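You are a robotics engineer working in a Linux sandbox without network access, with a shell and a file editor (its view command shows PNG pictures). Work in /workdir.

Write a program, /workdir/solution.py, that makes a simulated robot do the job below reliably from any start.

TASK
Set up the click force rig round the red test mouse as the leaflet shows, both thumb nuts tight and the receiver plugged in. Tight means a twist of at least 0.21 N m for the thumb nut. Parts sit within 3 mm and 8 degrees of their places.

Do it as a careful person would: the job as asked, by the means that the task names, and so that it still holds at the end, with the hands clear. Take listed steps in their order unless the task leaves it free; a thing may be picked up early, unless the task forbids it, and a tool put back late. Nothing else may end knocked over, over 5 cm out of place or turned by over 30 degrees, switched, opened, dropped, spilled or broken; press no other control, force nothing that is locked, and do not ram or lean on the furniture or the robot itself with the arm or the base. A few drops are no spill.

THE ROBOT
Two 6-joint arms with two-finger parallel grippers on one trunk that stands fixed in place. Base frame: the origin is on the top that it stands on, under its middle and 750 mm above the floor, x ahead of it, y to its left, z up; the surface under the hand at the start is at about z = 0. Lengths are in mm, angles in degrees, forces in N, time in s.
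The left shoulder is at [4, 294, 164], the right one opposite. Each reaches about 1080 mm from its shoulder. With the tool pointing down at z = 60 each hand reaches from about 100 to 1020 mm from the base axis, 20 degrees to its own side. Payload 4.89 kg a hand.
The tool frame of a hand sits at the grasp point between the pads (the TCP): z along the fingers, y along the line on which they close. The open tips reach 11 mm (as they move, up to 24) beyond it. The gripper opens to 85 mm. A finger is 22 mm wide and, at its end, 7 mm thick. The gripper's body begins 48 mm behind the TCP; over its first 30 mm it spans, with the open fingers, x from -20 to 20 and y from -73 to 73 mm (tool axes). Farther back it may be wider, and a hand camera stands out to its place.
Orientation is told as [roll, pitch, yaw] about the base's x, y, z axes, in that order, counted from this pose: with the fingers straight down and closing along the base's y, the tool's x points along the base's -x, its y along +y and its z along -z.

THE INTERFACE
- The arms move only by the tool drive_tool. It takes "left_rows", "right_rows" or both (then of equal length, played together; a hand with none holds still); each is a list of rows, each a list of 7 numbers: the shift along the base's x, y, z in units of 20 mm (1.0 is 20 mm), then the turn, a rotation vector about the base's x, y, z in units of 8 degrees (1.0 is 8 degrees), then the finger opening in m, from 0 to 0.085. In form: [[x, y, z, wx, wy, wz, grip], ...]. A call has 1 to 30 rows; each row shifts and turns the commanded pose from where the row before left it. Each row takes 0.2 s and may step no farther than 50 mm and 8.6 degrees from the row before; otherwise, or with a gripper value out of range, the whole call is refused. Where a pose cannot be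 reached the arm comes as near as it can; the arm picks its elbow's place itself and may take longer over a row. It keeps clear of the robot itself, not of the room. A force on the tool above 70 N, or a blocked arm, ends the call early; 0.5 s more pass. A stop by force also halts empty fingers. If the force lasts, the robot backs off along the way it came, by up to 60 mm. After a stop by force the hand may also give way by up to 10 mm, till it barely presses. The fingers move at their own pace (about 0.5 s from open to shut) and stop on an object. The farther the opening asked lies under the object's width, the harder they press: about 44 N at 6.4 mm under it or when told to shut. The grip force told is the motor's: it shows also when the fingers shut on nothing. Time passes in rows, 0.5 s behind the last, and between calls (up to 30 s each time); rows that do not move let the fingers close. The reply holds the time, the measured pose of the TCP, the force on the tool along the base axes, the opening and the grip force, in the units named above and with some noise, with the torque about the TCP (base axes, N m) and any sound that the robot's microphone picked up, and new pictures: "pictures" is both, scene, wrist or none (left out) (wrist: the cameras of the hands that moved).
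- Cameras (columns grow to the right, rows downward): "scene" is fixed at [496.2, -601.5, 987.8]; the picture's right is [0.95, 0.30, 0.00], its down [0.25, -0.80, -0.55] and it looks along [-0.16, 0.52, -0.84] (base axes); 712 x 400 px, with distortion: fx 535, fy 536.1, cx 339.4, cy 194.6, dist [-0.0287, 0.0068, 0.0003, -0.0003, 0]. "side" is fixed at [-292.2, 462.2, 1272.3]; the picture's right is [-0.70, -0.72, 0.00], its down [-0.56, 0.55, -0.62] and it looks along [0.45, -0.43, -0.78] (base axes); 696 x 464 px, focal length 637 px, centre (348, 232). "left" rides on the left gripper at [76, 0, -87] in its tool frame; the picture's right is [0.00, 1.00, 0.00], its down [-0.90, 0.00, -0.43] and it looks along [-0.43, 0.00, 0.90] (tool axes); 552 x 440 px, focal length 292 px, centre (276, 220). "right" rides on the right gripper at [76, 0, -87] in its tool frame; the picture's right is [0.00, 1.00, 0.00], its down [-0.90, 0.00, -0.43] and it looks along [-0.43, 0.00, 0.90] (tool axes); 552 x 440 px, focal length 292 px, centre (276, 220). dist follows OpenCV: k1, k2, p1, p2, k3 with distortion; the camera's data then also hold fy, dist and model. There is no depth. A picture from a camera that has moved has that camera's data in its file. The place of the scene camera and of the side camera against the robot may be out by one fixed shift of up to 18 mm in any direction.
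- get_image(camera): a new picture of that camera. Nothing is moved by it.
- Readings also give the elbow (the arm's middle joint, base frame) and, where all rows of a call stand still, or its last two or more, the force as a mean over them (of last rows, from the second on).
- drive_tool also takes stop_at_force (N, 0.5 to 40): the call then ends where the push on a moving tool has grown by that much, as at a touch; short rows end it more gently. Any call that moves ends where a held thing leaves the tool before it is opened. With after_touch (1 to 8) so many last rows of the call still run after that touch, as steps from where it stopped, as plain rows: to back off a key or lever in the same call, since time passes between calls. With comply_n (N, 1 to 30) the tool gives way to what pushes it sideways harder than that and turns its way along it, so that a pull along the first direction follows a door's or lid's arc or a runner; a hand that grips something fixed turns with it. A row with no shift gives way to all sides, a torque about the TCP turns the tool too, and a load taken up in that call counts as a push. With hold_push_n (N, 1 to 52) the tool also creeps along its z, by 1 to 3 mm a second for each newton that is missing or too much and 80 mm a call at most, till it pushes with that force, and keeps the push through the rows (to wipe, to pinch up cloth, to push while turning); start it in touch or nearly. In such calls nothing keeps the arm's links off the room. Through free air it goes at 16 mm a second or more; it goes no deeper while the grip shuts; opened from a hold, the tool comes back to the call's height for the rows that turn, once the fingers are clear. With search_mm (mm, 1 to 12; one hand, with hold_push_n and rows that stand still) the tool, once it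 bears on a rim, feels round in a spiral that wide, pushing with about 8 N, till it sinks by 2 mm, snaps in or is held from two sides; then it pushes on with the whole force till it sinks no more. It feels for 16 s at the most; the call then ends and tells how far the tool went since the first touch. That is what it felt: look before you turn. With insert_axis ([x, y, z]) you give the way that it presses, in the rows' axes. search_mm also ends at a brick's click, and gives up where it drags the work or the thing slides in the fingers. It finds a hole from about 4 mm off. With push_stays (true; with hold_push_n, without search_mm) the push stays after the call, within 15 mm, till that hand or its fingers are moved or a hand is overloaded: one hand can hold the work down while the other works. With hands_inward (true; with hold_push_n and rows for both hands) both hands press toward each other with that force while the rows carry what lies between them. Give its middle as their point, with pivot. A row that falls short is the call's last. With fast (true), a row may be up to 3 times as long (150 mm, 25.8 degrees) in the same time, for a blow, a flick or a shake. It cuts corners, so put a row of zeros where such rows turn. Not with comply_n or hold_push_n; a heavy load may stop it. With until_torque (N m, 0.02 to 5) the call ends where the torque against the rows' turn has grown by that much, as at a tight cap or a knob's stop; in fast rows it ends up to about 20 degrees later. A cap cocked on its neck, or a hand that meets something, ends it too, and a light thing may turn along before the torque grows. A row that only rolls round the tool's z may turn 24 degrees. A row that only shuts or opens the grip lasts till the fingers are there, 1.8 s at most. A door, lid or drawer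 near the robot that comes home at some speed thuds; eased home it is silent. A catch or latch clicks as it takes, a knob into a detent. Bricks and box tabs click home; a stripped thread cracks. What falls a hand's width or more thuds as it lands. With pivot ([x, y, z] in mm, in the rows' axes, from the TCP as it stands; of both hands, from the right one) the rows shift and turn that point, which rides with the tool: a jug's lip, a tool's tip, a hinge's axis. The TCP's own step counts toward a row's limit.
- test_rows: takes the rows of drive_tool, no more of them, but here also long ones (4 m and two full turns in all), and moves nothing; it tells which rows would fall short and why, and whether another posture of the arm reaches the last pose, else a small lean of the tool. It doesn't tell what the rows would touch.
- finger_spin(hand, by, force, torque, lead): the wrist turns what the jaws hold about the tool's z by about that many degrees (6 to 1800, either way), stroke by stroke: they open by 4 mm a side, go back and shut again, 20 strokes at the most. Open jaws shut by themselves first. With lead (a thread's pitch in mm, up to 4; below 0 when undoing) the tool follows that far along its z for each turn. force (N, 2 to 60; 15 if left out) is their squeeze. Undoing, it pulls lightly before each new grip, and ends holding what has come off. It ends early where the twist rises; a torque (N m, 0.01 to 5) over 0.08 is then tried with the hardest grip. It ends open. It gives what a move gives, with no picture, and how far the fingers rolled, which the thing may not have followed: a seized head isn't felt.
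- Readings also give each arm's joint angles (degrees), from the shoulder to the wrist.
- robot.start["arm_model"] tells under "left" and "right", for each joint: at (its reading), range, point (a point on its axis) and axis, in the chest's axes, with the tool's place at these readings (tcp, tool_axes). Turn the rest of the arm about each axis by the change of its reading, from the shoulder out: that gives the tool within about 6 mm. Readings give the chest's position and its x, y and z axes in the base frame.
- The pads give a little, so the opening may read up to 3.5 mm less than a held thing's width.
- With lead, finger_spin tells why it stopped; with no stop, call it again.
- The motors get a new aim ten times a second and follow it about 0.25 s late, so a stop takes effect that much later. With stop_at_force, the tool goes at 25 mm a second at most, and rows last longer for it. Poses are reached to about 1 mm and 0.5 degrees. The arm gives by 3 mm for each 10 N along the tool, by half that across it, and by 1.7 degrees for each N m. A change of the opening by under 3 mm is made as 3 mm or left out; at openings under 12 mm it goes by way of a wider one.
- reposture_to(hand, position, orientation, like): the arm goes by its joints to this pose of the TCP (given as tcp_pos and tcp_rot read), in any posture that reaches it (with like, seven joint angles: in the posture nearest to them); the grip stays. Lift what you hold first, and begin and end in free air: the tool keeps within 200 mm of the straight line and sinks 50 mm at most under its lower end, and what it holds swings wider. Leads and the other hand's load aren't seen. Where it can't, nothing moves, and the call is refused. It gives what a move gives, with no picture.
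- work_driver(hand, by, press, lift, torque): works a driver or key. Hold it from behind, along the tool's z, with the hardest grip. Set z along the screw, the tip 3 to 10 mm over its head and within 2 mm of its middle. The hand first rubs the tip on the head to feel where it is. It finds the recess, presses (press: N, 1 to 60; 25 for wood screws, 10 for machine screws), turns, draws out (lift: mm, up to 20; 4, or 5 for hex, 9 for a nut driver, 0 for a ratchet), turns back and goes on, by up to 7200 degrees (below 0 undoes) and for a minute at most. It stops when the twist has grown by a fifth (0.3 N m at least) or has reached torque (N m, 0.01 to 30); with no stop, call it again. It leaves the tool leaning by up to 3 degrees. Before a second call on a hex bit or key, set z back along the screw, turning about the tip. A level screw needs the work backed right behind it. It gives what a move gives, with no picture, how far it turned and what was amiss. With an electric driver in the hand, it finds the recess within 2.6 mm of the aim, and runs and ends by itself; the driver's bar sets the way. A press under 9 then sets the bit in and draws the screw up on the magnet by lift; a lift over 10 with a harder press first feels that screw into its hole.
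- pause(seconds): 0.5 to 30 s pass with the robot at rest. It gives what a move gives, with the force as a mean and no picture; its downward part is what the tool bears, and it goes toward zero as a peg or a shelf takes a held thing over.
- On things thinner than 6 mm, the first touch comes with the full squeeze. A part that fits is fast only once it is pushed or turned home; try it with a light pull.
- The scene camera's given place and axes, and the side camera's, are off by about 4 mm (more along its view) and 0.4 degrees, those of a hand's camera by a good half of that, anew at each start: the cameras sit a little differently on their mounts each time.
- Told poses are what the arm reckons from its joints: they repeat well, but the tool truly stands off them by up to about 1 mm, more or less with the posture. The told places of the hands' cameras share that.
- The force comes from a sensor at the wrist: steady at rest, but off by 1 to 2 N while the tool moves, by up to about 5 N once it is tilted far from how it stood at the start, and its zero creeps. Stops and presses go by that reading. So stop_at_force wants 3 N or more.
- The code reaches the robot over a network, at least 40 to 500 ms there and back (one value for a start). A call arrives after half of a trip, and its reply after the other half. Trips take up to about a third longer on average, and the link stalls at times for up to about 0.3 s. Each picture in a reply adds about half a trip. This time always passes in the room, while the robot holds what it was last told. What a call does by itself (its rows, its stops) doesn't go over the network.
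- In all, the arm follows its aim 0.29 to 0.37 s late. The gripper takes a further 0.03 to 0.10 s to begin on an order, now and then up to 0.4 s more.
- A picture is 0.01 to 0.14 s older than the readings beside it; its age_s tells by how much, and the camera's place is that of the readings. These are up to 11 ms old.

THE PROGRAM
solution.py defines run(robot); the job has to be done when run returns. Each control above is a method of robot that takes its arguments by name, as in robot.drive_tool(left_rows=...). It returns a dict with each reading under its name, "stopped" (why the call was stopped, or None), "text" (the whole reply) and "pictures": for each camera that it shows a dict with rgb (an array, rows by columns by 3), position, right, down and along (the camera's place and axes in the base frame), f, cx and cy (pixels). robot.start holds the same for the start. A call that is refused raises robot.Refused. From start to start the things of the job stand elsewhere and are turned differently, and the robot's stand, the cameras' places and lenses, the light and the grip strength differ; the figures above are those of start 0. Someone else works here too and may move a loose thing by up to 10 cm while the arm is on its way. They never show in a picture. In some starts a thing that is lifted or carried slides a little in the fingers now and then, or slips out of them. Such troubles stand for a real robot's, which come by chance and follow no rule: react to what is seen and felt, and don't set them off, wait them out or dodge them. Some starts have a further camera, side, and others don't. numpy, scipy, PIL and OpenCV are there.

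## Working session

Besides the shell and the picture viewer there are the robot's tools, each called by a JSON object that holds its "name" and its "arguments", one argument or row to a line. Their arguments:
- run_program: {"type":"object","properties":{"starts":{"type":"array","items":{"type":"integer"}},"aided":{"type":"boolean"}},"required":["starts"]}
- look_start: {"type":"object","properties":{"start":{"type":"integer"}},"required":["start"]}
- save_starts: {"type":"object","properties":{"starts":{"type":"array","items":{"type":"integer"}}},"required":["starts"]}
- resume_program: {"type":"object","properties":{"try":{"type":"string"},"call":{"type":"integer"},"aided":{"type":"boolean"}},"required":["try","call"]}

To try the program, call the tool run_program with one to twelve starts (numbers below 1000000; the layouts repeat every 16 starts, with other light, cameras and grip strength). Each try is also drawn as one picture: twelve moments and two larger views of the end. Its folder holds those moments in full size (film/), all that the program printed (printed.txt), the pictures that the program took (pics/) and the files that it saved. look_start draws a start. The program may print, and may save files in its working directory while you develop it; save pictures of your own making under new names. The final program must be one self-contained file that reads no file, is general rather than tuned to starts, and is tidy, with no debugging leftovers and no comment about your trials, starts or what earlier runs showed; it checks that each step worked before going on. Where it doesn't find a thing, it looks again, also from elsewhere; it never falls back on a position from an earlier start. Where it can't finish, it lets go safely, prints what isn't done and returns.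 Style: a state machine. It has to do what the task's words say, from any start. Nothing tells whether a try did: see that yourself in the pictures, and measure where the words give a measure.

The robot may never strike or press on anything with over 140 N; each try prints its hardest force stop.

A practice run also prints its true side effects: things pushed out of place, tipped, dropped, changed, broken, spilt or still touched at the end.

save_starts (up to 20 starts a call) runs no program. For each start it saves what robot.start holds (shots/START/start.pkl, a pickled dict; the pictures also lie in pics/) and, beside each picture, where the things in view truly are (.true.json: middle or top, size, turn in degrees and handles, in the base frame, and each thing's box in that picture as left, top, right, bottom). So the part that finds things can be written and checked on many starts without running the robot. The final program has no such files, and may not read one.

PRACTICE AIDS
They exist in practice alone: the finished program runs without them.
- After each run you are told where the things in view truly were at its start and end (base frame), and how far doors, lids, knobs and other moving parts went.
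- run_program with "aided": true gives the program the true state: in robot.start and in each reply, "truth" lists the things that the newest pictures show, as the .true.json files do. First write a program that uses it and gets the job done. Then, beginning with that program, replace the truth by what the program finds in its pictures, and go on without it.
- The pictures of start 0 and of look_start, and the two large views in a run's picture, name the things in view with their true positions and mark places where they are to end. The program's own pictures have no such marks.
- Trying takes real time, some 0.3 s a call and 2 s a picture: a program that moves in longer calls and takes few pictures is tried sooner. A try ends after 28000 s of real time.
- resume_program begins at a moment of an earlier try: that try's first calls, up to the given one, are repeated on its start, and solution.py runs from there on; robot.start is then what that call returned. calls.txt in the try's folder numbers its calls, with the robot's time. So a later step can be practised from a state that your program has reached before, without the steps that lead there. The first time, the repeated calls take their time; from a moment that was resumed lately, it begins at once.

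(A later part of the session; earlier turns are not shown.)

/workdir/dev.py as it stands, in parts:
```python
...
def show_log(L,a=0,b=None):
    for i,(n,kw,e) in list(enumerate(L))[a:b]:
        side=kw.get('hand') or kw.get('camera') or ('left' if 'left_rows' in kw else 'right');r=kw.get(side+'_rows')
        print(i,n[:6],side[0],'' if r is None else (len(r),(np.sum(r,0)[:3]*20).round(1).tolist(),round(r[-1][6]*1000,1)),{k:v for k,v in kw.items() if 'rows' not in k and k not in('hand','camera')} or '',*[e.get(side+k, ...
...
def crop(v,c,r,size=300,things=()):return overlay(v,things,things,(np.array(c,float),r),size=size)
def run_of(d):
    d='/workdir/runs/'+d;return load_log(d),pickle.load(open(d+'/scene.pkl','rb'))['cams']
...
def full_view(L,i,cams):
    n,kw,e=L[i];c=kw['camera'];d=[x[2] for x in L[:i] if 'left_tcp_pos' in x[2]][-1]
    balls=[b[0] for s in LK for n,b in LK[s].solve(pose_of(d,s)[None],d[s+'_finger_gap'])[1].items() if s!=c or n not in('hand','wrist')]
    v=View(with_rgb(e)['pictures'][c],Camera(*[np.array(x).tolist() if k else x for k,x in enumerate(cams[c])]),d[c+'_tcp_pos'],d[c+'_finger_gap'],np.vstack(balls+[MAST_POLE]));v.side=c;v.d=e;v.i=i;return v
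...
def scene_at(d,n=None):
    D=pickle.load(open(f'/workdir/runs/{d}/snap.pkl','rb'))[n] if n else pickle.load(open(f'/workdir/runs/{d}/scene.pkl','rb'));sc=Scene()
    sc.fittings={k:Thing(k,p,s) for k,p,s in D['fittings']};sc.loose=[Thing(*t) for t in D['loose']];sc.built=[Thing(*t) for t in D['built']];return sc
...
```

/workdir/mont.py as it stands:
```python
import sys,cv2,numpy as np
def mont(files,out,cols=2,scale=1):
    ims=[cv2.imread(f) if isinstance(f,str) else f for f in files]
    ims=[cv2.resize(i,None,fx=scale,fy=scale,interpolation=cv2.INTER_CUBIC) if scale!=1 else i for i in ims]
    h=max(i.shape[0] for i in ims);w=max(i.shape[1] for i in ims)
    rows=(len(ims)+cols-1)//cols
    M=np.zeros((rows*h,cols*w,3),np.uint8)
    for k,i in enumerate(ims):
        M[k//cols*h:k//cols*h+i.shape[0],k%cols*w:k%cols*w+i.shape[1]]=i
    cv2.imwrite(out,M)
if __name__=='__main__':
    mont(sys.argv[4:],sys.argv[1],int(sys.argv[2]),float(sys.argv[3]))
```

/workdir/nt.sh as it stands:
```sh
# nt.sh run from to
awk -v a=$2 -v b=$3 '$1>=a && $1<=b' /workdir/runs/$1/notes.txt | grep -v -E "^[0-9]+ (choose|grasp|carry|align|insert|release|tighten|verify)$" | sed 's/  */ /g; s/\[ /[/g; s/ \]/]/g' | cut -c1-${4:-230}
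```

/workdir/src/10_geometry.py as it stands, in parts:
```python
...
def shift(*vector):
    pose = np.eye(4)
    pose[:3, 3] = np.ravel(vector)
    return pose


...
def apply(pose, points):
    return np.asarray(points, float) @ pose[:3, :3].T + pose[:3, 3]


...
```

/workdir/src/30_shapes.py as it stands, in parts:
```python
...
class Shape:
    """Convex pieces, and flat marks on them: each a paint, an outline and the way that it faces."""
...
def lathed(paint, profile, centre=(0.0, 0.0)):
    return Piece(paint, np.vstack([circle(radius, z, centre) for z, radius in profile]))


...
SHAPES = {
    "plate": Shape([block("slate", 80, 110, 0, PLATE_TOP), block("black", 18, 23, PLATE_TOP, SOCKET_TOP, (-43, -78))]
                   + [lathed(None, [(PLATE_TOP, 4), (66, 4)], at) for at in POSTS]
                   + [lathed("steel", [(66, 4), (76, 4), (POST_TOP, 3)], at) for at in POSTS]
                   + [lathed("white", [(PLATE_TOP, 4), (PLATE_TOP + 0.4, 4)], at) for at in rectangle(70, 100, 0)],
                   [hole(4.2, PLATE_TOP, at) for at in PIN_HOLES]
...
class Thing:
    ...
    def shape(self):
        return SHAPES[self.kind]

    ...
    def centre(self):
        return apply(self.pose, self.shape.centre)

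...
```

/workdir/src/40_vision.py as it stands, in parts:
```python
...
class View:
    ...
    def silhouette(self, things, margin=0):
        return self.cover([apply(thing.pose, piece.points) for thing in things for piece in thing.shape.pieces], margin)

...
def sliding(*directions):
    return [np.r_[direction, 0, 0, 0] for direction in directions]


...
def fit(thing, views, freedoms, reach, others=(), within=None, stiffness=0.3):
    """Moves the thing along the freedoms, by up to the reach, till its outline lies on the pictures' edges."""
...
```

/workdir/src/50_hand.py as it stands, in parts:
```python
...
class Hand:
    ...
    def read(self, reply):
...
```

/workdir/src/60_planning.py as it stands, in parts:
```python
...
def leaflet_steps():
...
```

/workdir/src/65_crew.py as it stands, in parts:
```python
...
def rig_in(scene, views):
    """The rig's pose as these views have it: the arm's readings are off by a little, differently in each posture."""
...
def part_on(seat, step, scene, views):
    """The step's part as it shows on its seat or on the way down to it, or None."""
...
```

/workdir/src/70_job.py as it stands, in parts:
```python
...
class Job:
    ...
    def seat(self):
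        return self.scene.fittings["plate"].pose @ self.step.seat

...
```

```bash
cd /workdir && cat dev.py; sed -n '/^class Fit/,$p;/^@dataclass/,$p' src/40_vision.py | uniq | head -130; python - <<'E'
import pickle
L=pickle.load(open('/workdir/runs/018_start13/log.pkl','rb'))
for i in range(621,635):
    n,kw,e=L[i]
    if 'right_finger_gap' in e:print(i,n,e['clock'],e['right_tcp_pos'],e['right_tcp_rot'],e['right_finger_gap'],e['right_finger_force'],e['right_force'],len(kw.get('right_rows',[])),[round(r[6]*1000) for r in kw.get('right_rows',[])][-7:])
E
```

```text
import pickle,re,glob,collections,time,sys,json
for _f in sorted(glob.glob('/workdir/src/*.py')):exec(compile(open(_f).read(),_f,'exec'))
from mont import mont
np.set_printoptions(suppress=True,linewidth=200,precision=2)
_S0=pickle.load(open('/workdir/shots/0/start.pkl','rb'))
LK={s:Linkage(_S0['arm_model'][s],_S0['chest position']) for s in ('left','right')}
def pose_of(d,side):
    P=shift(d[side+'_tcp_pos']);P[:3,:3]=Rotation.from_euler('xyz',d[side+'_tcp_rot'],degrees=True).as_matrix()@np.diag([-1.,1,-1]);return P
FH=Camera
def views_of(path,H=None):
    H=H or {'left':Camera(),'right':Camera()};out=[]
    for d in pickle.load(open(path,'rb')):
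        for c,p in d['pictures'].items():
            balls=[b[0] for s in LK for n,b in LK[s].solve(pose_of(d,s)[None],d[s+'_finger_gap'])[1].items() if s!=c or n not in('hand','wrist')]
            v=View(p,H[c],d[c+'_tcp_pos'],d[c+'_finger_gap'],np.vstack(balls));v.side=c;v.d=d;out.append(v)
    return out
def bgr(v):
    im=v.image-6;return np.ascontiguousarray(np.clip(im*120/np.median(im[:250]),0,255).astype(np.uint8)[:,:,::-1])
def overlay(v,things,others=(),crop=None,s=4,size=None):
    im=bgr(v);im[v.clear==0]=im[v.clear==0]*np.array([1,1,.8])+np.array([0,0,40])
    if crop is None:x0,y0,w,h=0,0,552,440
    else:
        c=v.project(crop[0]);r=int(crop[1]*v.scale(crop[0]));x0,y0,w,h=int(c[0])-r,int(c[1])-r,2*r,2*r
        if size:s=size/w
    M=np.array([[s,0,(-x0+.5)*s-.5],[0,s,(-y0+.5)*s-.5]],float);im=cv2.warpAffine(im,M,(int(round(w*s)),int(round(h*s))),flags=cv2.INTER_CUBIC)
    for t in things:
        if t.kind=='mast':continue
        o=Outline(t,v,[x for x in others if x is not t])
        for p in o.pixels@M[:,:2].T+M[:,2]:cv2.circle(im,(int(p[0]*16),int(p[1]*16)),12,(0,255,0),-1,cv2.LINE_AA,4)
    im=np.ascontiguousarray(im[::-1,::-1])
    if crop is None:
        for t in things:
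            p=v.project(t.centre)@M[:,:2].T+M[:,2]
            if np.abs(p).max()<3000:cv2.putText(im,'%s %.2f'%(t.kind[:4],t.score),(int(im.shape[1]-p[0])+8,int(im.shape[0]-p[1])-8),0,.4,(0,255,255))
    return im
def fitdims(kind,build,p0,items,free,iters=(4,3,2,1.5,1,1),prior=0.3):
    """items: list of (Thing,[views],others)"""
    p=np.array(p0,float);sk=Piece.skin;Piece.skin=lambda s:s.points
    for tol in iters:
        SHAPES[kind]=build(p);data=[];sc=[]
        for th,vs,oth in items:
            f=fit(th,vs,free(th),tol if tol>1 else 0,oth);th.pose=f.pose;sc.append(f.score);D=[]
            for v in vs:
                o=Outline(th,v,oth)
                if len(o.points)<8:continue
                off,st=o.scan(3*tol);pull=st*np.exp(-.5*(off/tol)**2);e=o.pixels+o.normals*off[np.arange(len(pull)),pull.argmax(1),None]
                D.append((v,o,e,pull.max(1)))
            data.append(D)
        def res(q):
            SHAPES[kind]=build(q);R=[]
            for (th,vs,oth),D in zip(items,data):
                r=[];J=[]
                for v,o,e,w in D:
                    n=Outline(th,v,oth);d,j=cKDTree(np.c_[n.pixels,n.normals*3]).query(np.c_[o.pixels,o.normals*3])
                    r.append(((e-n.pixels[j])*n.normals[j]).sum(1)*w);J.append(o.slopes(np.array(free(th)),th.centre)*w[:,None])
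                if not r:continue
                r=np.concatenate(r);J=np.vstack(J);R.append(r-J@np.linalg.lstsq(J,r,rcond=1e-3)[0])
            return np.concatenate(R)
        r0=res(p);Jm=np.array([np.clip((res(p+.1*e)-res(p-.1*e))/.2,-6,6) for e in np.eye(len(p))]).T
        p=p-np.linalg.solve(Jm.T@Jm+prior*10*np.eye(len(p)),Jm.T@r0)
    SHAPES[kind]=build(p);Piece.skin=sk;print(kind,p.round(2).tolist(),'score',np.mean(sc).round(2),'rms',r0.std().round(3));return p
KIND={'locating pin':'pin','red test mouse':'mouse','guide bridge':'bridge','spacer':'spacer','guide bush':'bush','plunger':'plunger','ring weight':'weight','thumb nut':'nut','red receiver':'receiver'}
def truths(views):
    out=[]
    for v in views:
        for t in v.d.get('truth',[]):
            if not any(o['name']==t['name'] and np.linalg.norm(np.subtract(o['centre'],t['centre']))<4 for o in out):out.append(t)
    return out
def load_log(d):
    L=pickle.load(open(d+'/log.pkl','rb'));fs=collections.defaultdict(list)
    for f in sorted(glob.glob(d+'/pics/*.png'),key=lambda f:int(f.split('/')[-1].split('_')[0])):fs[f.split('_')[-1][:-4]].append(f)
    for n,kw,e in L:
        for c,p in e['pictures'].items():p['file']=fs[c].pop(0)
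    return L
def with_rgb(e):
    e=dict(e);e['pictures']={c:dict(p,rgb=cv2.imread(p['file'])[:,:,::-1].copy()) for c,p in e['pictures'].items()};return e
class End(BaseException):pass
class Replay:
    class Refused(Exception):pass
    def __init__(s,d,stop=None):s.L=load_log(d);s.start=with_rgb(s.L[0][2]);s.n=0;s.stop=stop
    def __getattr__(s,name):
        def call(**kw):
            s.n+=1
            if s.n>=len(s.L) or s.L[s.n][0]!=name or s.n==s.stop:raise End(s.n)
            return with_rgb(s.L[s.n][2])
        return call
def tail(e):return e['text'].split('chest axes')[-1].split('\n',1)[-1] if '\n' in e['text'].split('chest axes')[-1] else ''
def show_log(L,a=0,b=None):
    for i,(n,kw,e) in list(enumerate(L))[a:b]:
        side=kw.get('hand') or kw.get('camera') or ('left' if 'left_rows' in kw else 'right');r=kw.get(side+'_rows')
        print(i,n[:6],side[0],'' if r is None else (len(r),(np.sum(r,0)[:3]*20).round(1).tolist(),round(r[-1][6]*1000,1)),{k:v for k,v in kw.items() if 'rows' not in k and k not in('hand','camera')} or '',*[e.get(side+k,'') for k in ('_tcp_pos','_tcp_rot','_force','_finger_gap','_finger_force')],e.get('stopped') or '',tail(e)[:400])
class Fake:
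    start=_S0
def job_of(d):
    D=pickle.load(open(d+'/scene.pkl','rb'));job=Job(Fake())
    job.scene.fittings={k:Thing(k,p,s) for k,p,s in D['fittings']};job.scene.loose=[Thing(*t) for t in D['loose']];job.scene.built=[Thing(*t) for t in D['built']]
    for h in job.arms.hands:h.aim,h.pose,h.gap=D['hands'][h.side][:3];h.camera=Camera(*D['cams'][h.side])
    return job
def lean_of(T):return round(np.degrees(np.arctan2(T[2,0],-T[2,2])))
def yaw_of(T):return round(heading(T[:3,1])-90)
def topview(job,c,r=130,size=400,tools=()):
    im=np.full((size,size,3),200,np.uint8);k=size/2/r
    def px(P):return np.c_[size/2-(P[:,1]-c[1])*k,size/2-(P[:,0]-c[0])*k].astype(np.int32)
    for t in job.scene.things:
        for p in t.shape.pieces:cv2.polylines(im,[cv2.convexHull(px(apply(t.pose,p.points)))],True,(0,0,0))
        cv2.putText(im,t.kind[:3],tuple(px(t.centre[None])[0].tolist()),0,.4,(200,0,0))
    for T,g in tools:
        for b in hand_boxes(g):cv2.polylines(im,[cv2.convexHull(px(apply(T,box_corners(*b))))],True,(0,0,255))
    return im
def view_at(L,i,cams):
    n,kw,e=L[i];c=kw['camera'];d=[x[2] for x in L[:i] if 'left_tcp_pos' in x[2]][-1]
    v=View(with_rgb(e)['pictures'][c],Camera(*[np.array(x).tolist() if k else x for k,x in enumerate(cams[c])]),d[c+'_tcp_pos'],d[c+'_finger_gap']);v.side=c;return v
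def crop(v,c,r,size=300,things=()):return overlay(v,things,things,(np.array(c,float),r),size=size)
def run_of(d):
    d='/workdir/runs/'+d;return load_log(d),pickle.load(open(d+'/scene.pkl','rb'))['cams']
def note(*a):pass
def said(h):return ''
def full_view(L,i,cams):
    n,kw,e=L[i];c=kw['camera'];d=[x[2] for x in L[:i] if 'left_tcp_pos' in x[2]][-1]
    balls=[b[0] for s in LK for n,b in LK[s].solve(pose_of(d,s)[None],d[s+'_finger_gap'])[1].items() if s!=c or n not in('hand','wrist')]
    v=View(with_rgb(e)['pictures'][c],Camera(*[np.array(x).tolist() if k else x for k,x in enumerate(cams[c])]),d[c+'_tcp_pos'],d[c+'_finger_gap'],np.vstack(balls+[MAST_POLE]));v.side=c;v.d=e;v.i=i;return v
def survey_views(d,n=46):
    L,C=run_of(d);return [full_view(L,i,C) for i in [i for i in range(min(len(L),n+1)) if L[i][0]=='get_image'][:18]],L
def scene_at(d,n=None):
    D=pickle.load(open(f'/workdir/runs/{d}/snap.pkl','rb'))[n] if n else pickle.load(open(f'/workdir/runs/{d}/scene.pkl','rb'));sc=Scene()
    sc.fittings={k:Thing(k,p,s) for k,p,s in D['fittings']};sc.loose=[Thing(*t) for t in D['loose']];sc.built=[Thing(*t) for t in D['built']];return sc
def layout(n):
    D=pickle.load(open(f'/workdir/scenes/{n}.pkl','rb'));job=Job(Fake())
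    job.scene.fittings={k:Thing(k,p,s) for k,p,s in D['fittings']};job.scene.loose=[Thing(*t) for t in D['loose']]
    for h in job.arms.hands:h.aim=h.pose=h.parks[0]
    return job
@dataclass
class Camera:
    """What has been learnt about a hand's camera: how it sits off its told place, and its colour cast."""
    mount_error: np.ndarray = field(default_factory=lambda: np.zeros(6))
    offsets: list = field(default_factory=list)
    tints: list = field(default_factory=list)

class View:
    """A picture of a hand's camera, with the part of it that the robot leaves clear."""

    def __init__(self, picture, camera, tcp, gap, robot_balls=()):
        self.focal, self.middle = float(picture["f"]), np.array([picture["cx"], picture["cy"]]) - 0.5
        image = cv2.GaussianBlur(picture["rgb"].astype(np.float32), (0, 0), 0.6) + 6
        if len(camera.tints) < 5:
            camera.tints.append(np.median((image / image.mean(axis=2, keepdims=True))[:260:4, ::4], axis=(0, 1)))
        self.image = image / np.median(camera.tints, axis=0)
        told = shift(picture["position"])
        told[:3, :3] = Rotation.from_matrix(np.array([picture[key] for key in ("right", "down", "along")]).T).as_matrix()
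        camera.offsets.append((told @ inverse(CAMERA_MOUNT))[:3, 3] - tcp)
        self.tool = shift(-np.median(camera.offsets, axis=0)) @ told @ inverse(CAMERA_MOUNT)
        self.gap, self.robot_balls = gap, robot_balls
        self.place(camera.mount_error)
        self.mask_robot()

    def place(self, mount_error):
        """Sets the camera's pose, in the frame of the arm's own readings."""
        self.pose = self.tool @ CAMERA_MOUNT @ shift(mount_error[:3]) @ turn(mount_error[3:])
        self.eye = self.pose[:3, 3]

    def mask_robot(self):
        clear = np.ones(self.image.shape[:2], np.uint8)
        for low, high in hand_boxes(self.gap)[:-2]:
            self.fill(clear, apply(self.tool, box_corners(np.maximum(low, (-99, -99, -100)), high)), 0)
        for *centre, radius in self.robot_balls:
            if self.depth(centre) > radius + 20:
                across = np.linalg.svd([centre - self.eye])[2][1:]
                self.fill(clear, centre + circle(1.15 * radius, count=12)[:, :2] @ across, 0)
        self.clear = cv2.erode(clear, np.ones((3, 3), np.uint8), borderValue=0)

    def moved_with_hand(self, other):
        """This picture as if taken from where the other was, which is right for what the hand holds."""
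        view = copy.copy(self)
        view.tool, view.pose, view.eye = other.tool, other.pose, other.eye
        return view

    def depth(self, points):
        return (np.asarray(points) - self.eye) @ self.pose[:3, 2]

    def scale(self, point):
        """Pixels for each mm at the point."""
        return self.focal / max(self.depth(point), 20.0)

    def project(self, points):
        local = (np.asarray(points) - self.eye) @ self.pose[:3, :3]
        return local[..., :2] / np.maximum(local[..., 2:], 5.0) * self.focal + self.middle

    def on_level(self, pixels, z):
        """Where the pixels' rays meet a level plane."""
        flat = (np.asarray(pixels, float) - self.middle) / self.focal
        rays = flat @ self.pose[:3, :2].T + self.pose[:3, 2]
        return self.eye + rays * (z - self.eye[2]) / np.minimum(rays[..., 2:], -1e-3)

    def shows(self, pixels):
        rows, columns = self.clear.shape
        at = np.clip(np.round(pixels), 0, (columns - 1, rows - 1)).astype(int)
        return self.clear[at[..., 1], at[..., 0]] > 0

    def overlooks(self, point, radius=0.0):
        """Whether the place lies in the picture, near and steeply enough under the camera to be made out."""
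        ray, reach = np.subtract(point, self.eye), self.middle + radius * self.scale(point)
        return np.linalg.norm(ray) < min(520, -1.6 * ray[2]) and (np.abs(self.project(point) - self.middle) < reach).all()

    def covers(self, things, pixel):
        return hidden(self.eye, self.on_level([pixel], -50.0), things)[0]

    def fill(self, canvas, points, value):
        hull = cv2.convexHull(np.round(self.project(points)).astype(np.int32))
        cv2.fillConvexPoly(canvas, hull, value)

    def cover(self, solids, margin=0):
        """The pixels that these convex solids, each given by its points, take up."""
        canvas = np.zeros_like(self.clear)
        for points in solids:
            self.fill(canvas, points, 1)
        return (cv2.dilate(canvas, np.ones((2 * margin + 1,) * 2, np.uint8)) if margin else canvas).view(bool)

    def silhouette(self, things, margin=0):
        return self.cover([apply(thing.pose, piece.points) for thing in things for piece in thing.shape.pieces], margin)

    def painted_share(self, thing, others=()):
        """How much of a part's visible surface shows its paint, as a share (up to 1) of what is to be expected."""
        rows, columns = np.nonzero(self.silhouette([thing]) & self.clear.view(bool))
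        pixels = np.c_[columns, rows][::len(rows) // 300 + 1]
        if len(pixels) and others:
            rays, back = self.on_level(pixels, self.eye[2] - 1), inverse(thing.pose)
            depths = np.min([piece.entry(apply(back, self.eye), apply(back, rays)) for piece in thing.shape.pieces], axis=0)
            hit = np.isfinite(depths)
            pixels = pixels[hit][~hidden(self.eye, self.eye + (rays[hit] - self.eye) * depths[hit, None], others)]
        shown = self.paints[PARTS[thing.kind].paint][pixels[:, 1], pixels[:, 0]]
        return min(1.0, np.count_nonzero(shown) / (len(shown) + 1) / (0.12 if thing.kind == "pin" else 0.3))

    def sample(self, pixels):
        return cv2.remap(self.image, pixels.astype(np.float32), None, cv2.INTER_CUBIC, borderMode=cv2.BORDER_REPLICATE)

    def paints(self):
        """For each paint, how strongly (0 to 4) each pixel shows it."""
        hue, saturation, _ = cv2.split(cv2.cvtColor(self.image.astype(np.float32) / 255, cv2.COLOR_RGB2HSV))
        light = np.log(self.image.mean(axis=2))
        window = np.ones((int(36 * self.focal / (self.eye[2] - 20)) | 1,) * 2, np.uint8)
        grey, vivid = saturation < 0.3, np.digitize(saturation, (0.38,))
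        usual = cv2.medianBlur((light * 40).astype(np.uint8), min(2 * len(window) + 1, 201)) / 40
        bright = cv2.morphologyEx(light, cv2.MORPH_TOPHAT, window)
        maps = {"white": grey * (bright > 0.22) * (1 + np.digitize(np.minimum(bright, light - usual + 0.08), (0.22, 0.45, 0.8))),
                "black": grey * np.digitize(cv2.morphologyEx(light, cv2.MORPH_BLACKHAT, window), (0.3, 0.6, 1.0))}
        for paint, middle, spread in (("red", -3, 13), ("orange", 20, 10), ("brass", 45, 15), ("blue", 218, 20)):
            maps[paint] = (np.abs(wrapped(hue - middle)) < spread) * (saturation > 0.48 if paint == "blue" else vivid)
        return {paint: (strength * self.clear).astype(np.uint8) for paint, strength in maps.items()}

def in_line(eye, thing, other, margin):
    """Whether the other thing may hide some of the thing from the eye."""
    sight, offset = thing.centre - eye, other.centre - eye
    share = np.clip(offset @ sight / (sight @ sight), 0, 1)
    return np.linalg.norm(offset - share * sight) < other.shape.radius + thing.shape.radius + margin

def hidden(eye, points, things):
    covered = np.zeros(len(points), bool)
    directions = unit(points - eye)
    for thing in things:
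        to_centre = thing.centre - eye
621 drive_tool 1242.8 [386.3, 39.9, 113.4] [0.0, -0.1, 40.2] 22.0 0.1 [0.7, -0.7, 0.6] 14 [22, 22, 22, 22, 22, 22, 22]
622 drive_tool 1243.8 [386.4, 37.6, 113.1] [0.0, -0.1, 40.2] 22.0 0.0 [0.4, 0.0, 0.6] 1 [22]
623 drive_tool 1244.6 [387.7, 39.0, 113.2] [0.0, -0.1, 40.2] 22.0 0.1 [0.1, -0.4, 0.1] 1 [22]
624 drive_tool 1247.3 [387.7, 39.0, 113.0] [0.0, -0.1, 40.2] 6.1 26.8 [0.5, -0.6, 0.2] 7 [19, 15, 12, 9, 5, 2, 2]
625 drive_tool 1249.6 [387.7, 39.0, 112.9] [0.0, -0.1, 40.2] 22.0 0.1 [0.2, -0.3, 0.3] 7 [5, 9, 12, 15, 19, 22, 22]
626 drive_tool 1251.1 [387.4, 38.5, 153.3] [0.0, -0.2, 40.2] 22.0 0.0 [0.3, -0.9, 0.3] 4 [22, 22, 22, 22]
627 drive_tool 1254.0 [380.4, 39.3, 152.1] [0.0, -0.3, 129.9] 22.0 0.0 [0.2, -0.7, 0.7] 11 [22, 22, 22, 22, 22, 22, 22]
629 drive_tool 1257.7 [380.9, 39.8, 111.3] [0.1, -0.3, 129.8] 22.0 0.0 [0.3, -0.9, 0.9] 14 [22, 22, 22, 22, 22, 22, 22]
630 drive_tool 1258.6 [379.9, 42.1, 111.3] [0.0, -0.3, 129.8] 22.0 0.1 [0.5, -1.2, 0.5] 1 [22]
631 drive_tool 1259.5 [377.9, 43.9, 111.1] [0.0, -0.3, 129.8] 22.0 0.1 [0.9, -1.2, 1.6] 1 [22]
632 drive_tool 1262.4 [377.8, 43.9, 110.8] [0.0, -0.3, 130.2] 2.1 0.1 [1.0, -1.3, 1.1] 7 [19, 15, 12, 9, 5, 2, 2]
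633 drive_tool 1264.5 [377.7, 43.9, 110.9] [0.1, -0.3, 130.2] 22.0 0.1 [0.7, -0.8, 0.9] 7 [5, 9, 12, 15, 19, 22, 22]
634 drive_tool 1266.0 [377.4, 43.6, 151.0] [0.0, -0.3, 130.2] 22.0 0.1 [0.3, 0.2, 0.0] 4 [22, 22, 22, 22]
```

```bash
cd /workdir && sh nt.sh 018_start13 612 640 100 | grep " rig "; cat runs/018_*/notes.txt runs/017_*/notes.txt | grep " rig " | tr -d '[]' | awk '{d=sqrt($3*$3+$4*$4+$5*$5); n++; if(d>1.8)print} END{print n}'; sed -n '/^def hidden/,$p' src/40_vision.py
```

```text
613 rig [0.11 -0.2 0.39] 0.04 0.26 409
618 rig [0.1 -0.38 -0.34] 0.03 0.49 514
620 rig [0.21 -0.13 0.61] 0.01 0.25 197
628 rig [-0.09 -0.29 -0.35] 0.06 0.54 259
638 rig [0.21 -0.33 0.] 0.01 0.52 522
652  rig 0.51 1.02 1.4  -0.01 0.48 253
775  rig 0.43 1.27 1.27 0.02 0.45 256
284  rig  1.1  -0.9   1.18 0.61 0.36 316
572  rig 0.99 0.7  1.45 0.14 0.59 206
699  rig 1.02 0.78 1.42 -0.0 0.53 490
733  rig 1.43 0.8  1.44 0.75 0.27 226
573  rig 0.27 1.46 1.53 -0.03 0.46 266
511  rig  0.48  2.16 -1.31 -0.72 0.42 62
522  rig 0.5  0.18 2.46 0.56 0.33 208
648  rig 0.71 1.63 0.34 0.74 0.27 436
664  rig 0.33 0.08 2.46 0.58 0.32 208
675  rig  0.68  1.82 -0.12 0.7 0.26 429
700  rig 0.8  1.59 0.43 0.82 0.29 428
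744  rig  0.82 -0.38  2.31 0.37 0.26 443
751  rig  0.86 -0.56  2.43 -0.37 0.5 277
758  rig 0.69 0.57 1.62 0.65 0.28 213
782  rig 0.84 1.94 0.09 0.73 0.27 420
831  rig  0.74 -0.39  2.42 0.33 0.26 447
846  rig 0.57 0.15 2.52 0.55 0.31 208
856  rig  0.59  1.67 -0.53 0.66 0.28 430
869  rig 0.86 0.61 1.76 0.68 0.28 416
990  rig  0.88 -1.13  2.31 0.37 0.25 542
1006  rig  0.59 -1.01  2.7  0.44 0.24 275
1074  rig -0.73 -0.98  2.05 -0.07 0.24 510
967  rig 0.47 1.01 1.57 0.14 0.56 181
399  rig  0.44  2.18 -0.39 -0.52 0.39 157
410  rig 1.82 0.6  2.07 0.47 0.26 223
459  rig  1.59  1.09 -0.07 0.26 0.47 192
544  rig 1.98 1.25 0.81 0.5 0.25 458
551  rig 1.88 1.78 0.75 0.49 0.25 228
633  rig 1.96 0.45 2.5  0.39 0.27 229
716  rig 1.71 0.5  2.19 0.52 0.25 227
365  rig 1.5  0.01 1.23 0.32 0.38 247
407  rig -1.63  1.17 -1.31 -0.64 0.47 126
418  rig -0.7  -0.81  2.21 0.29 0.33 201
968
def hidden(eye, points, things):
    covered = np.zeros(len(points), bool)
    directions = unit(points - eye)
    for thing in things:
        to_centre = thing.centre - eye
        if (to_centre @ to_centre - (directions @ to_centre) ** 2 < thing.shape.radius ** 2).any():
            back = inverse(thing.pose)
            for piece in thing.shape.pieces:
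                covered |= piece.entry(apply(back, eye), apply(back, points)) < 0.985
    return covered


def along_loop(points, pixels):
    """Points a few pixels apart on a closed outline, and its outward normals in the picture."""
    sides = np.roll(pixels, -1, axis=0) - pixels
    lengths = np.linalg.norm(sides, axis=1) + 1e-9
    ends = np.cumsum(lengths)
    count = int(np.clip(min(ends[-1] / 2, 70 + ends[-1] / 10), 8, 500))
    marks = (np.arange(count) + 0.5) * ends[-1] / count
    side = np.searchsorted(ends, marks)
    share = (1 - (ends[side] - marks) / lengths[side])[:, None]
    normals = unit(sides[side, ::-1] * (1, -1))
    normals *= np.sign((normals * (pixels[side] - pixels.mean(0))).sum(1, keepdims=True))
    return points[side] * (1 - share) + points[(side + 1) % len(points)] * share, normals


class Outline:
    """The edges that a thing should show in a view, and the edges that the picture has near them."""
    PITCH = 0.5

    def __init__(self, thing, view, others=(), within=None):
        eye = apply(inverse(thing.pose), view.eye)
        loops = [(None, paint, rim) for paint, rim, facing in thing.shape.marks if unit(eye - rim[0]) @ facing > 0.3]
        for piece in thing.shape.pieces:
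            if piece.paint:
                pixels = view.project(apply(thing.pose, piece.points)).astype(np.float32)
                loops.append((piece, piece.paint, piece.points[cv2.convexHull(pixels, returnPoints=False).ravel()]))
        points, normals, paints = [], [], []
        shaded = np.linalg.norm(thing.centre - view.tool[:3, 3]) < 45
        for owner, paint, loop in loops:
            spots, outward = along_loop(loop, view.project(apply(thing.pose, loop)))
            seen = np.ones(len(spots), bool)
            for piece in thing.shape.pieces:
                if piece is not owner:
                    seen &= piece.entry(eye, spots) > (9.0 if piece.paint == paint else 0.995)
            points.append(spots[seen])
            normals.append(outward[seen])
            paints += ["steel" if shaded and paint in ("white", "cream") else paint] * int(seen.sum())
        points = apply(thing.pose, np.vstack(points))
        seen = view.shows(view.project(points))
        seen[seen] = ~hidden(view.eye, points[seen], others)
        if within is not None:
            seen &= np.linalg.norm(points - within[0], axis=1) < within[1]
        self.view, self.share = view, seen.mean()
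        self.points, self.normals, self.paints = points[seen], np.vstack(normals)[seen], np.array(paints)[seen]
        self.pixels = view.project(self.points)

    def scan(self, span):
        """Offsets and strengths (0 to 1) of the picture's edges along each normal."""
        steps = np.arange(-int(span / self.PITCH) - 3, int(span / self.PITCH) + 4) * self.PITCH
        colours = self.view.sample(self.pixels[:, None] + steps[:, None] * self.normals[:, None])
        level = np.einsum("nsc,nc->ns", colours, np.array([CONTRAST[paint] for paint in self.paints]))
        drop = level[:, :-4] - level[:, 4:]
        drop = np.where((self.paints == "steel")[:, None], np.maximum(drop, -0.7 * drop), drop)
        before, peak, after = drop[:, :-2], drop[:, 1:-1], drop[:, 2:]
        is_edge = (peak > before) & (peak >= after) & (peak > 0)
        offsets = steps[3:-3] + is_edge * self.PITCH * (before - after) / np.minimum(2 * (before + after - 2 * peak), -1e-6)
        contrast = peak / (colours[:, 3:-3].mean(axis=2) + 15)
        return offsets, is_edge * contrast ** 2 / (contrast ** 2 + 0.07 ** 2)

    def slopes(self, freedoms, pivot):
        """Pixels that each edge moves outward for a unit of each freedom."""
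        moved = [self.points + free[:3] + np.cross(np.radians(free[3:]), self.points - pivot) for free in freedoms]
        return ((self.view.project(moved) - self.pixels) * self.normals).sum(axis=2).T


def sliding(*directions):
    return [np.r_[direction, 0, 0, 0] for direction in directions]


def turning(thing, *axes):
    """Turns of the size that move the thing's ends by 1 mm."""
    return [np.r_[0, 0, 0, np.degrees(axis / thing.shape.radius)] for axis in axes]


@dataclass
class Fit:
    pose: np.ndarray
    score: float = 0.0
    share: float = 0.0
    edges: int = 0


def best_shift(slopes, strengths, reach, scale):
    """The step on a grid that lays the outline on the most edges, and that grid's pitch in pixels."""
    count = int(min(np.ceil(reach * scale), {1: 30, 2: 14, 3: 7}.get(slopes.shape[1], 2)))
    grid = np.array(list(itertools.product(np.linspace(-reach, reach, 2 * count + 1), repeat=slopes.shape[1])))
    pitch = max(reach * scale / count, 1.0)
    width = 0.8 * pitch / Outline.PITCH
    votes = np.minimum(cv2.GaussianBlur(strengths, (6 * int(width) + 7, 1), width) * width * 2.5, 1.0)
    columns = np.clip(np.round(grid @ slopes.T / Outline.PITCH).astype(int) + votes.shape[1] // 2, 0, votes.shape[1] - 1)
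    tally = votes[np.arange(len(votes)), columns].mean(axis=1) - 0.02 * (grid ** 2).sum(axis=1) / reach ** 2
    return grid[tally.argmax()], pitch


def fit(thing, views, freedoms, reach, others=(), within=None, stiffness=0.3):
    """Moves the thing along the freedoms, by up to the reach, till its outline lies on the pictures' edges."""
    pose, freedoms = thing.pose, np.array(freedoms)
    others = [other for other in others if other is not thing and any(in_line(view.eye, thing, other, reach) for view in views)]
    for search in [reach, reach / 3, 0.0] if reach > 4 else [reach, 0.0]:
        trial = Thing(thing.kind, pose)
        outlines = [Outline(trial, view, others, within) for view in views]
        outlines = [outline for outline in outlines if len(outline.points) >= 6]
        if not outlines:
            return Fit(pose)
        scale = max(outline.view.scale(outline.points.mean(axis=0)) for outline in outlines)
        scans = [outline.scan(1.8 * search * scale + 4) for outline in outlines]
        offsets, strengths = (np.vstack(parts) for parts in zip(*scans))
        slopes = np.vstack([outline.slopes(freedoms, trial.centre) for outline in outlines])
        step, slack = best_shift(slopes, strengths, search, scale) if search else (np.zeros(len(freedoms)), 1.0)
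        for tolerance in np.geomspace(1.2 * slack, 0.55 + 0.12 * scale, 6):
            pull = strengths * np.exp(-0.5 * ((offsets - (slopes @ step)[:, None]) / tolerance) ** 2)
            weights, wanted = pull.max(axis=1), offsets[np.arange(len(pull)), pull.argmax(axis=1)]
            weighted = slopes.T * weights
            step = np.linalg.solve(weighted @ slopes + stiffness * np.eye(len(step)), weighted @ wanted)
        move = step @ freedoms
        pose = shift(trial.centre + move[:3]) @ turn(move[3:]) @ shift(-trial.centre) @ pose
    weights = (strengths * np.exp(-0.5 * ((offsets - (slopes @ step)[:, None]) / (0.45 + 0.27 * scale)) ** 2)).max(axis=1)
    telltale = np.isin(np.concatenate([outline.paints for outline in outlines]), ("hole", "wheel", "black"))
    score = 0.8 * weights.mean() + 0.2 * weights[telltale if telltale.sum() > 3 else slice(None)].mean()
    return Fit(pose, float(score), max(outline.share for outline in outlines), len(weights))
```

```bash
cd /workdir && python - <<'E'
exec(open('dev.py').read())
L=pickle.load(open('/workdir/runs/018_start13/log.pkl','rb'))
show_log(L,618,633)
print(scene_at('018_start13').fittings['plate'].pose)
E
grep -n "TIP" runs/018_start13/printed.txt | head -3
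```

```text
618 get_im r         
619 drive_ r (10, [28.4, 16.1, -2.5], 22.0)  [386.5, 39.5, 151.9] [0.0, -0.1, 40.1] [0.7, -0.7, 0.9] 22.0 0.0  
620 get_im r         
621 drive_ r (14, [0.1, 0.2, -39.1], 22.0) {'stop_at_force': 4} [386.3, 39.9, 113.4] [0.0, -0.1, 40.2] [0.7, -0.7, 0.6] 22.0 0.1  
622 drive_ r (1, [0.0, -2.0, 0.0], 22.0)  [386.4, 37.6, 113.1] [0.0, -0.1, 40.2] [0.4, 0.0, 0.6] 22.0 0.0  
623 drive_ r (1, [1.0, 1.0, 0.0], 22.0)  [387.7, 39.0, 113.2] [0.0, -0.1, 40.2] [0.1, -0.4, 0.1] 22.0 0.1  
624 drive_ r (7, [0.0, 0.0, 0.0], np.float64(2.0))  [387.7, 39.0, 113.0] [0.0, -0.1, 40.2] [0.5, -0.6, 0.2] 6.1 26.8  
625 drive_ r (7, [0.0, 0.0, 0.0], np.float64(22.0))  [387.7, 39.0, 112.9] [0.0, -0.1, 40.2] [0.2, -0.3, 0.3] 22.0 0.1  
626 drive_ r (4, [0.0, 0.0, 40.0], 22.0)  [387.4, 38.5, 153.3] [0.0, -0.2, 40.2] [0.3, -0.9, 0.3] 22.0 0.0  
627 drive_ r (11, [-6.7, 1.2, -0.9], 22.0)  [380.4, 39.3, 152.1] [0.0, -0.3, 129.9] [0.2, -0.7, 0.7] 22.0 0.0  
628 get_im r         
629 drive_ r (14, [-0.2, 0.1, -40.0], 22.0) {'stop_at_force': 4} [380.9, 39.8, 111.3] [0.1, -0.3, 129.8] [0.3, -0.9, 0.9] 22.0 0.0  
630 drive_ r (1, [-1.0, 2.0, 0.0], 22.0)  [379.9, 42.1, 111.3] [0.0, -0.3, 129.8] [0.5, -1.2, 0.5] 22.0 0.1  
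631 drive_ r (1, [-2.0, 2.0, 0.0], 22.0)  [377.9, 43.9, 111.1] [0.0, -0.3, 129.8] [0.9, -1.2, 1.6] 22.0 0.1  
632 drive_ r (7, [0.0, 0.0, 0.0], np.float64(2.0))  [377.8, 43.9, 110.8] [0.0, -0.3, 130.2] [1.0, -1.3, 1.1] 2.1 0.1  
[[  1.    -0.     0.   359.45]
 [  0.     1.     0.    20.51]
 [  0.     0.     1.     0.  ]
 [  0.     0.     0.     1.  ]]
```

```bash
cd /workdir && cat > w2.py <<'E'
exec(open('dev.py').read())
ims=[]
for d,idx in (('018_start14',(638,640)),('018_start15',(837,839,842,844))):
    L,C=run_of(d);sc=scene_at(d);st=leaflet_steps()
    side=0 if d[-1]=='4' else 1
    step=[s for s in st if s.kind=='plunger'][side]
    P=sc.fittings['plate'].pose
    sc.loose=[];sc.built=[Thing(s.kind,P@s.seat) for s in st if s.kind!='weight' and s is not step]
    vs=[full_view(L,i,C) for i in idx]
    for k in range(0,len(vs),2):
        rig=rig_in(sc,vs[k:k+2]);p=part_on(rig@step.seat,step,sc,vs[k:k+2]);print(p.centre-apply(rig@step.seat,p.shape.centre),np.degrees(p.pose[:2,2]))
        for v in vs[k:k+2]:ims.append(crop(v,apply(rig@step.seat,(0,0,48)),30,380,[p]))
mont(ims,'o.png',3)
E
export OMP_NUM_THREADS=1; python w2.py
```

```text
[ 0.2   0.24 -0.69] [0.58 5.34]
[0.55 0.12 0.95] [2.51 0.87]
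[ 0.4  -0.07  0.26] [ 3.93 -2.54]
```

View /workdir/o.png

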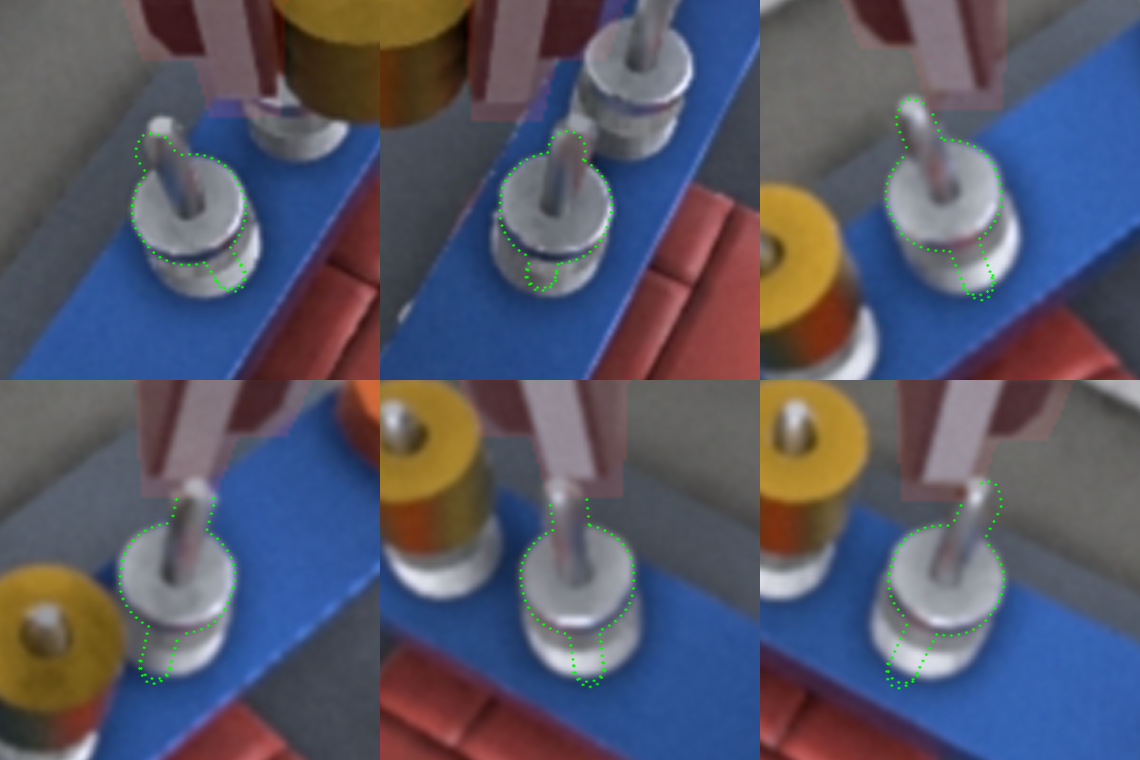

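```bash
cd /workdir && cat > w3.py <<'E'
exec(open('dev.py').read())
SHAPES['spigot']=Shape([lathed("white",[(44.1,8.7),(44.3,8.7)]),lathed("steel",[(44.3,2.7),(66,2.7)]),lathed("white",[(66.5,2.5),(69,1.4)])])
def spigot_in(plunger,views,others):
    collar=apply(plunger.pose,(0,0,44.3));best=None
    thing=Thing('spigot',shift(collar-44.3*Z))
    lever=thing.centre[2]-collar[2]
    leans=[np.r_[way*lever,np.degrees(np.cross(Z,way))]/24.7 for way in (X,Y)]
    thing.pose=fit(thing,views,leans,8,others).pose
    return fit(thing,views,leans+sliding(X,Y,Z/4),0,others,stiffness=1)
ims=[];out=[]
for d in sorted(glob.glob('runs/018_*')):
    d=d[5:]
    if d.endswith('t1'):continue
    L,C=run_of(d);sc=scene_at(d);st=leaflet_steps();P=sc.fittings['plate'].pose;name=None
    for l in open(f'runs/{d}/notes.txt'):
        w=l.split()
        if w[-1]=='approach':name=w[1:3]
        if len(w)>1 and w[1]=='guide' and name[0]=='weight':
            n=int(w[0]);idx=[i for i in range(n-4,n+1) if L[i][0]=='get_image'][-2:];side=int(name[1])-1
            step=[s for s in st if s.kind=='plunger'][side]
            sc.loose=[];sc.built=[Thing(s.kind,P@s.seat) for s in st if s.name not in('weight 2','weight %d'%(side+1)) and s is not step]
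            vs=[full_view(L,i,C) for i in idx]
            for v in vs:v.clear[v.silhouette([Thing('weight',v.tool@shift(0,0,9))],margin=3)]=0
            rig=rig_in(sc,vs);p=part_on(rig@step.seat,step,sc,vs)
            if not p:print(d,n,'none');continue
            f=spigot_in(p,vs,sc.things);top=apply(f.pose-rig@step.seat,(0,0,69))
            tt=[t['tilt'] for i in idx for t in L[i][2]['truth'] if 'plunger' in t['name'] and (t['centre'][1]-P[1,3])*step.seat[1,3]>0][:1]
            print(len(ims)//2,d[9:],n,'old',re.findall(r'\[.*?\]',l)[0],'new',top.round(1),round(Thing('spigot',f.pose).tilt,1),tt,round(f.score,2))
            for v in vs:ims.append(crop(v,apply(rig@step.seat,(0,0,55)),19,130,[Thing('spigot',f.pose)]))
mont(ims,'o.png',10)
E
export OMP_NUM_THREADS=1; python w3.py
```

```text
0 13 480 old [ 0.89  0.91 -1.01] new [ 0.7  1.2 -1. ] 2.4 [1] 0.72
1 13 560 old [ 0.31  0.75 -0.16] new [-0.2  0.2  0. ] 0.2 [0] 0.63
2 14 548 old [ 1.05  1.24 -1.05] new [ 0.9  0.9 -0.8] 2.4 [1] 0.64
3 14 640 old [ 0.55  3.44 -0.84] new [ 0.5  0.6 -0.4] 1.6 [1] 0.73
4 14 665 old [-1.6  -4.49 -1.83] new [-1.8 -3.4 -1.7] 4.9 [7] 0.7
5 15 518 old [-1.82  0.96  0.25] new [-1.7  1.1  0.1] 1.1 [2] 0.66
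6 15 600 old [1.05 1.08 0.04] new [0.9 1.4 0.1] 1.6 [1] 0.66
7 15 681 old [1.78 0.92 0.11] new [ 1.8  1.2 -0. ] 3.0 [2] 0.67
8 15 764 old [1.2  1.84 0.21] new [1.1 2.4 0.2] 2.3 [1] 0.63
9 15 795 old [0.8  4.93 0.01] new [ 0.9  5.  -0.1] 5.8 [6] 0.64
10 15 874 old [ 1.06 -0.5   0.42] new [ 1.1 -0.2  0.4] 1.5 [0] 0.57
11 5 515 old [ 0.53 -0.2  -0.76] new [ 0.3  0.3 -0.7] 1.6 [1] 0.65
12 5 596 old [-0.55  1.36  0.04] new [-0.6  2.   0.1] 1.4 [2] 0.63
13 5 676 old [0.48 1.68 0.06] new [0.5 1.9 0. ] 2.9 [1] 0.64
14 5 754 old [0.94 1.55 0.45] new [0.9 1.8 0.3] 2.7 [1] 0.65
15 5 786 old [-1.59 -0.77 -0.32] new [-1.4 -0.1  0. ] 1.4 [2] 0.64
16 6 598 old [ 0.36 -1.27 -0.23] new [-0.3 -0.2  0.1] 1.5 [3] 0.57
17 6 700 old [ 0.38  0.24 -1.95] new [ 0.2 -0.1 -1.7] 2.4 [1] 0.72
18 6 782 old [-3.66  0.75 -2.12] new [-0.1  0.2 -2. ] 2.7 [1] 0.7
19 6 869 old [-3.63 -1.15 -2.98] new [-4.  -1.  -3.4] 2.7 [3] 0.72
20 6 944 old [-5.03  4.51 -0.53] new [-5.1  4.4 -2.8] 9.3 [7] 0.54
21 6 1029 old [-0.35 -0.74 -0.87] new [-0.4 -1.2 -0.7] 0.3 [1] 0.71
22 7 485 old [ 0.1  -1.7  -1.37] new [-0.4 -2.1 -1.4] 3.9 [3] 0.71
23 7 573 old [ 0.98  1.03 -1.04] new [ 0.8  1.2 -1.2] 2.0 [0] 0.67
24 7 658 old [-1.4  -1.81 -1.5 ] new [-0.2 -0.8 -1.4] 1.8 [2] 0.64
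25 7 739 old [-0.71 -1.21 -0.96] new [-0.8 -0.7 -1. ] 1.1 [2] 0.66
26 7 776 old [-2.38  0.16 -1.3 ] new [-2.3  0.4 -1.3] 3.0 [3] 0.66
27 7 865 old [ 0.29 -1.76 -0.66] new [ 0.4 -1.3 -0.6] 1.5 [1] 0.66
28 7 946 old [ 0.52 -1.82 -0.6 ] new [ 0.4 -0.8 -0.3] 1.2 [1] 0.69
29 7 1073 old [ 0.85 -1.21 -0.49] new [ 0.8 -0.9 -0.3] 1.1 [0] 0.68
30 9 502 old [1.1  0.37 0.02] new [ 1.1 -0.1  0.2] 2.9 [1] 0.64
31 9 582 old [ 1.09  0.96 -0.54] new [ 1.2  0.  -0.4] 3.3 [1] 0.63
32 9 664 old [ 0.94  1.67 -1.01] new [ 1.3  0.8 -0.8] 2.6 [1] 0.59
33 9 746 old [ 0.32  0.72 -0.03] new [0.3 0.3 0. ] 1.1 [1] 0.65
34 9 818 old [-2.77 -2.59 -0.59] new [-2.9 -3.1 -0.7] 4.1 [3] 0.69
35 9 908 old [ 0.2  -2.36  0.08] new [-0.8 -2.4 -0.1] 1.4 [1] 0.58
36 9 989 old [ 0.2  -1.69  0.87] new [-0.  -2.4  1. ] 0.8 [0] 0.63
37 9 1074 old [ 0.68 -1.33  0.07] new [ 0.3 -1.6 -0.5] 0.3 [0] 0.59
```

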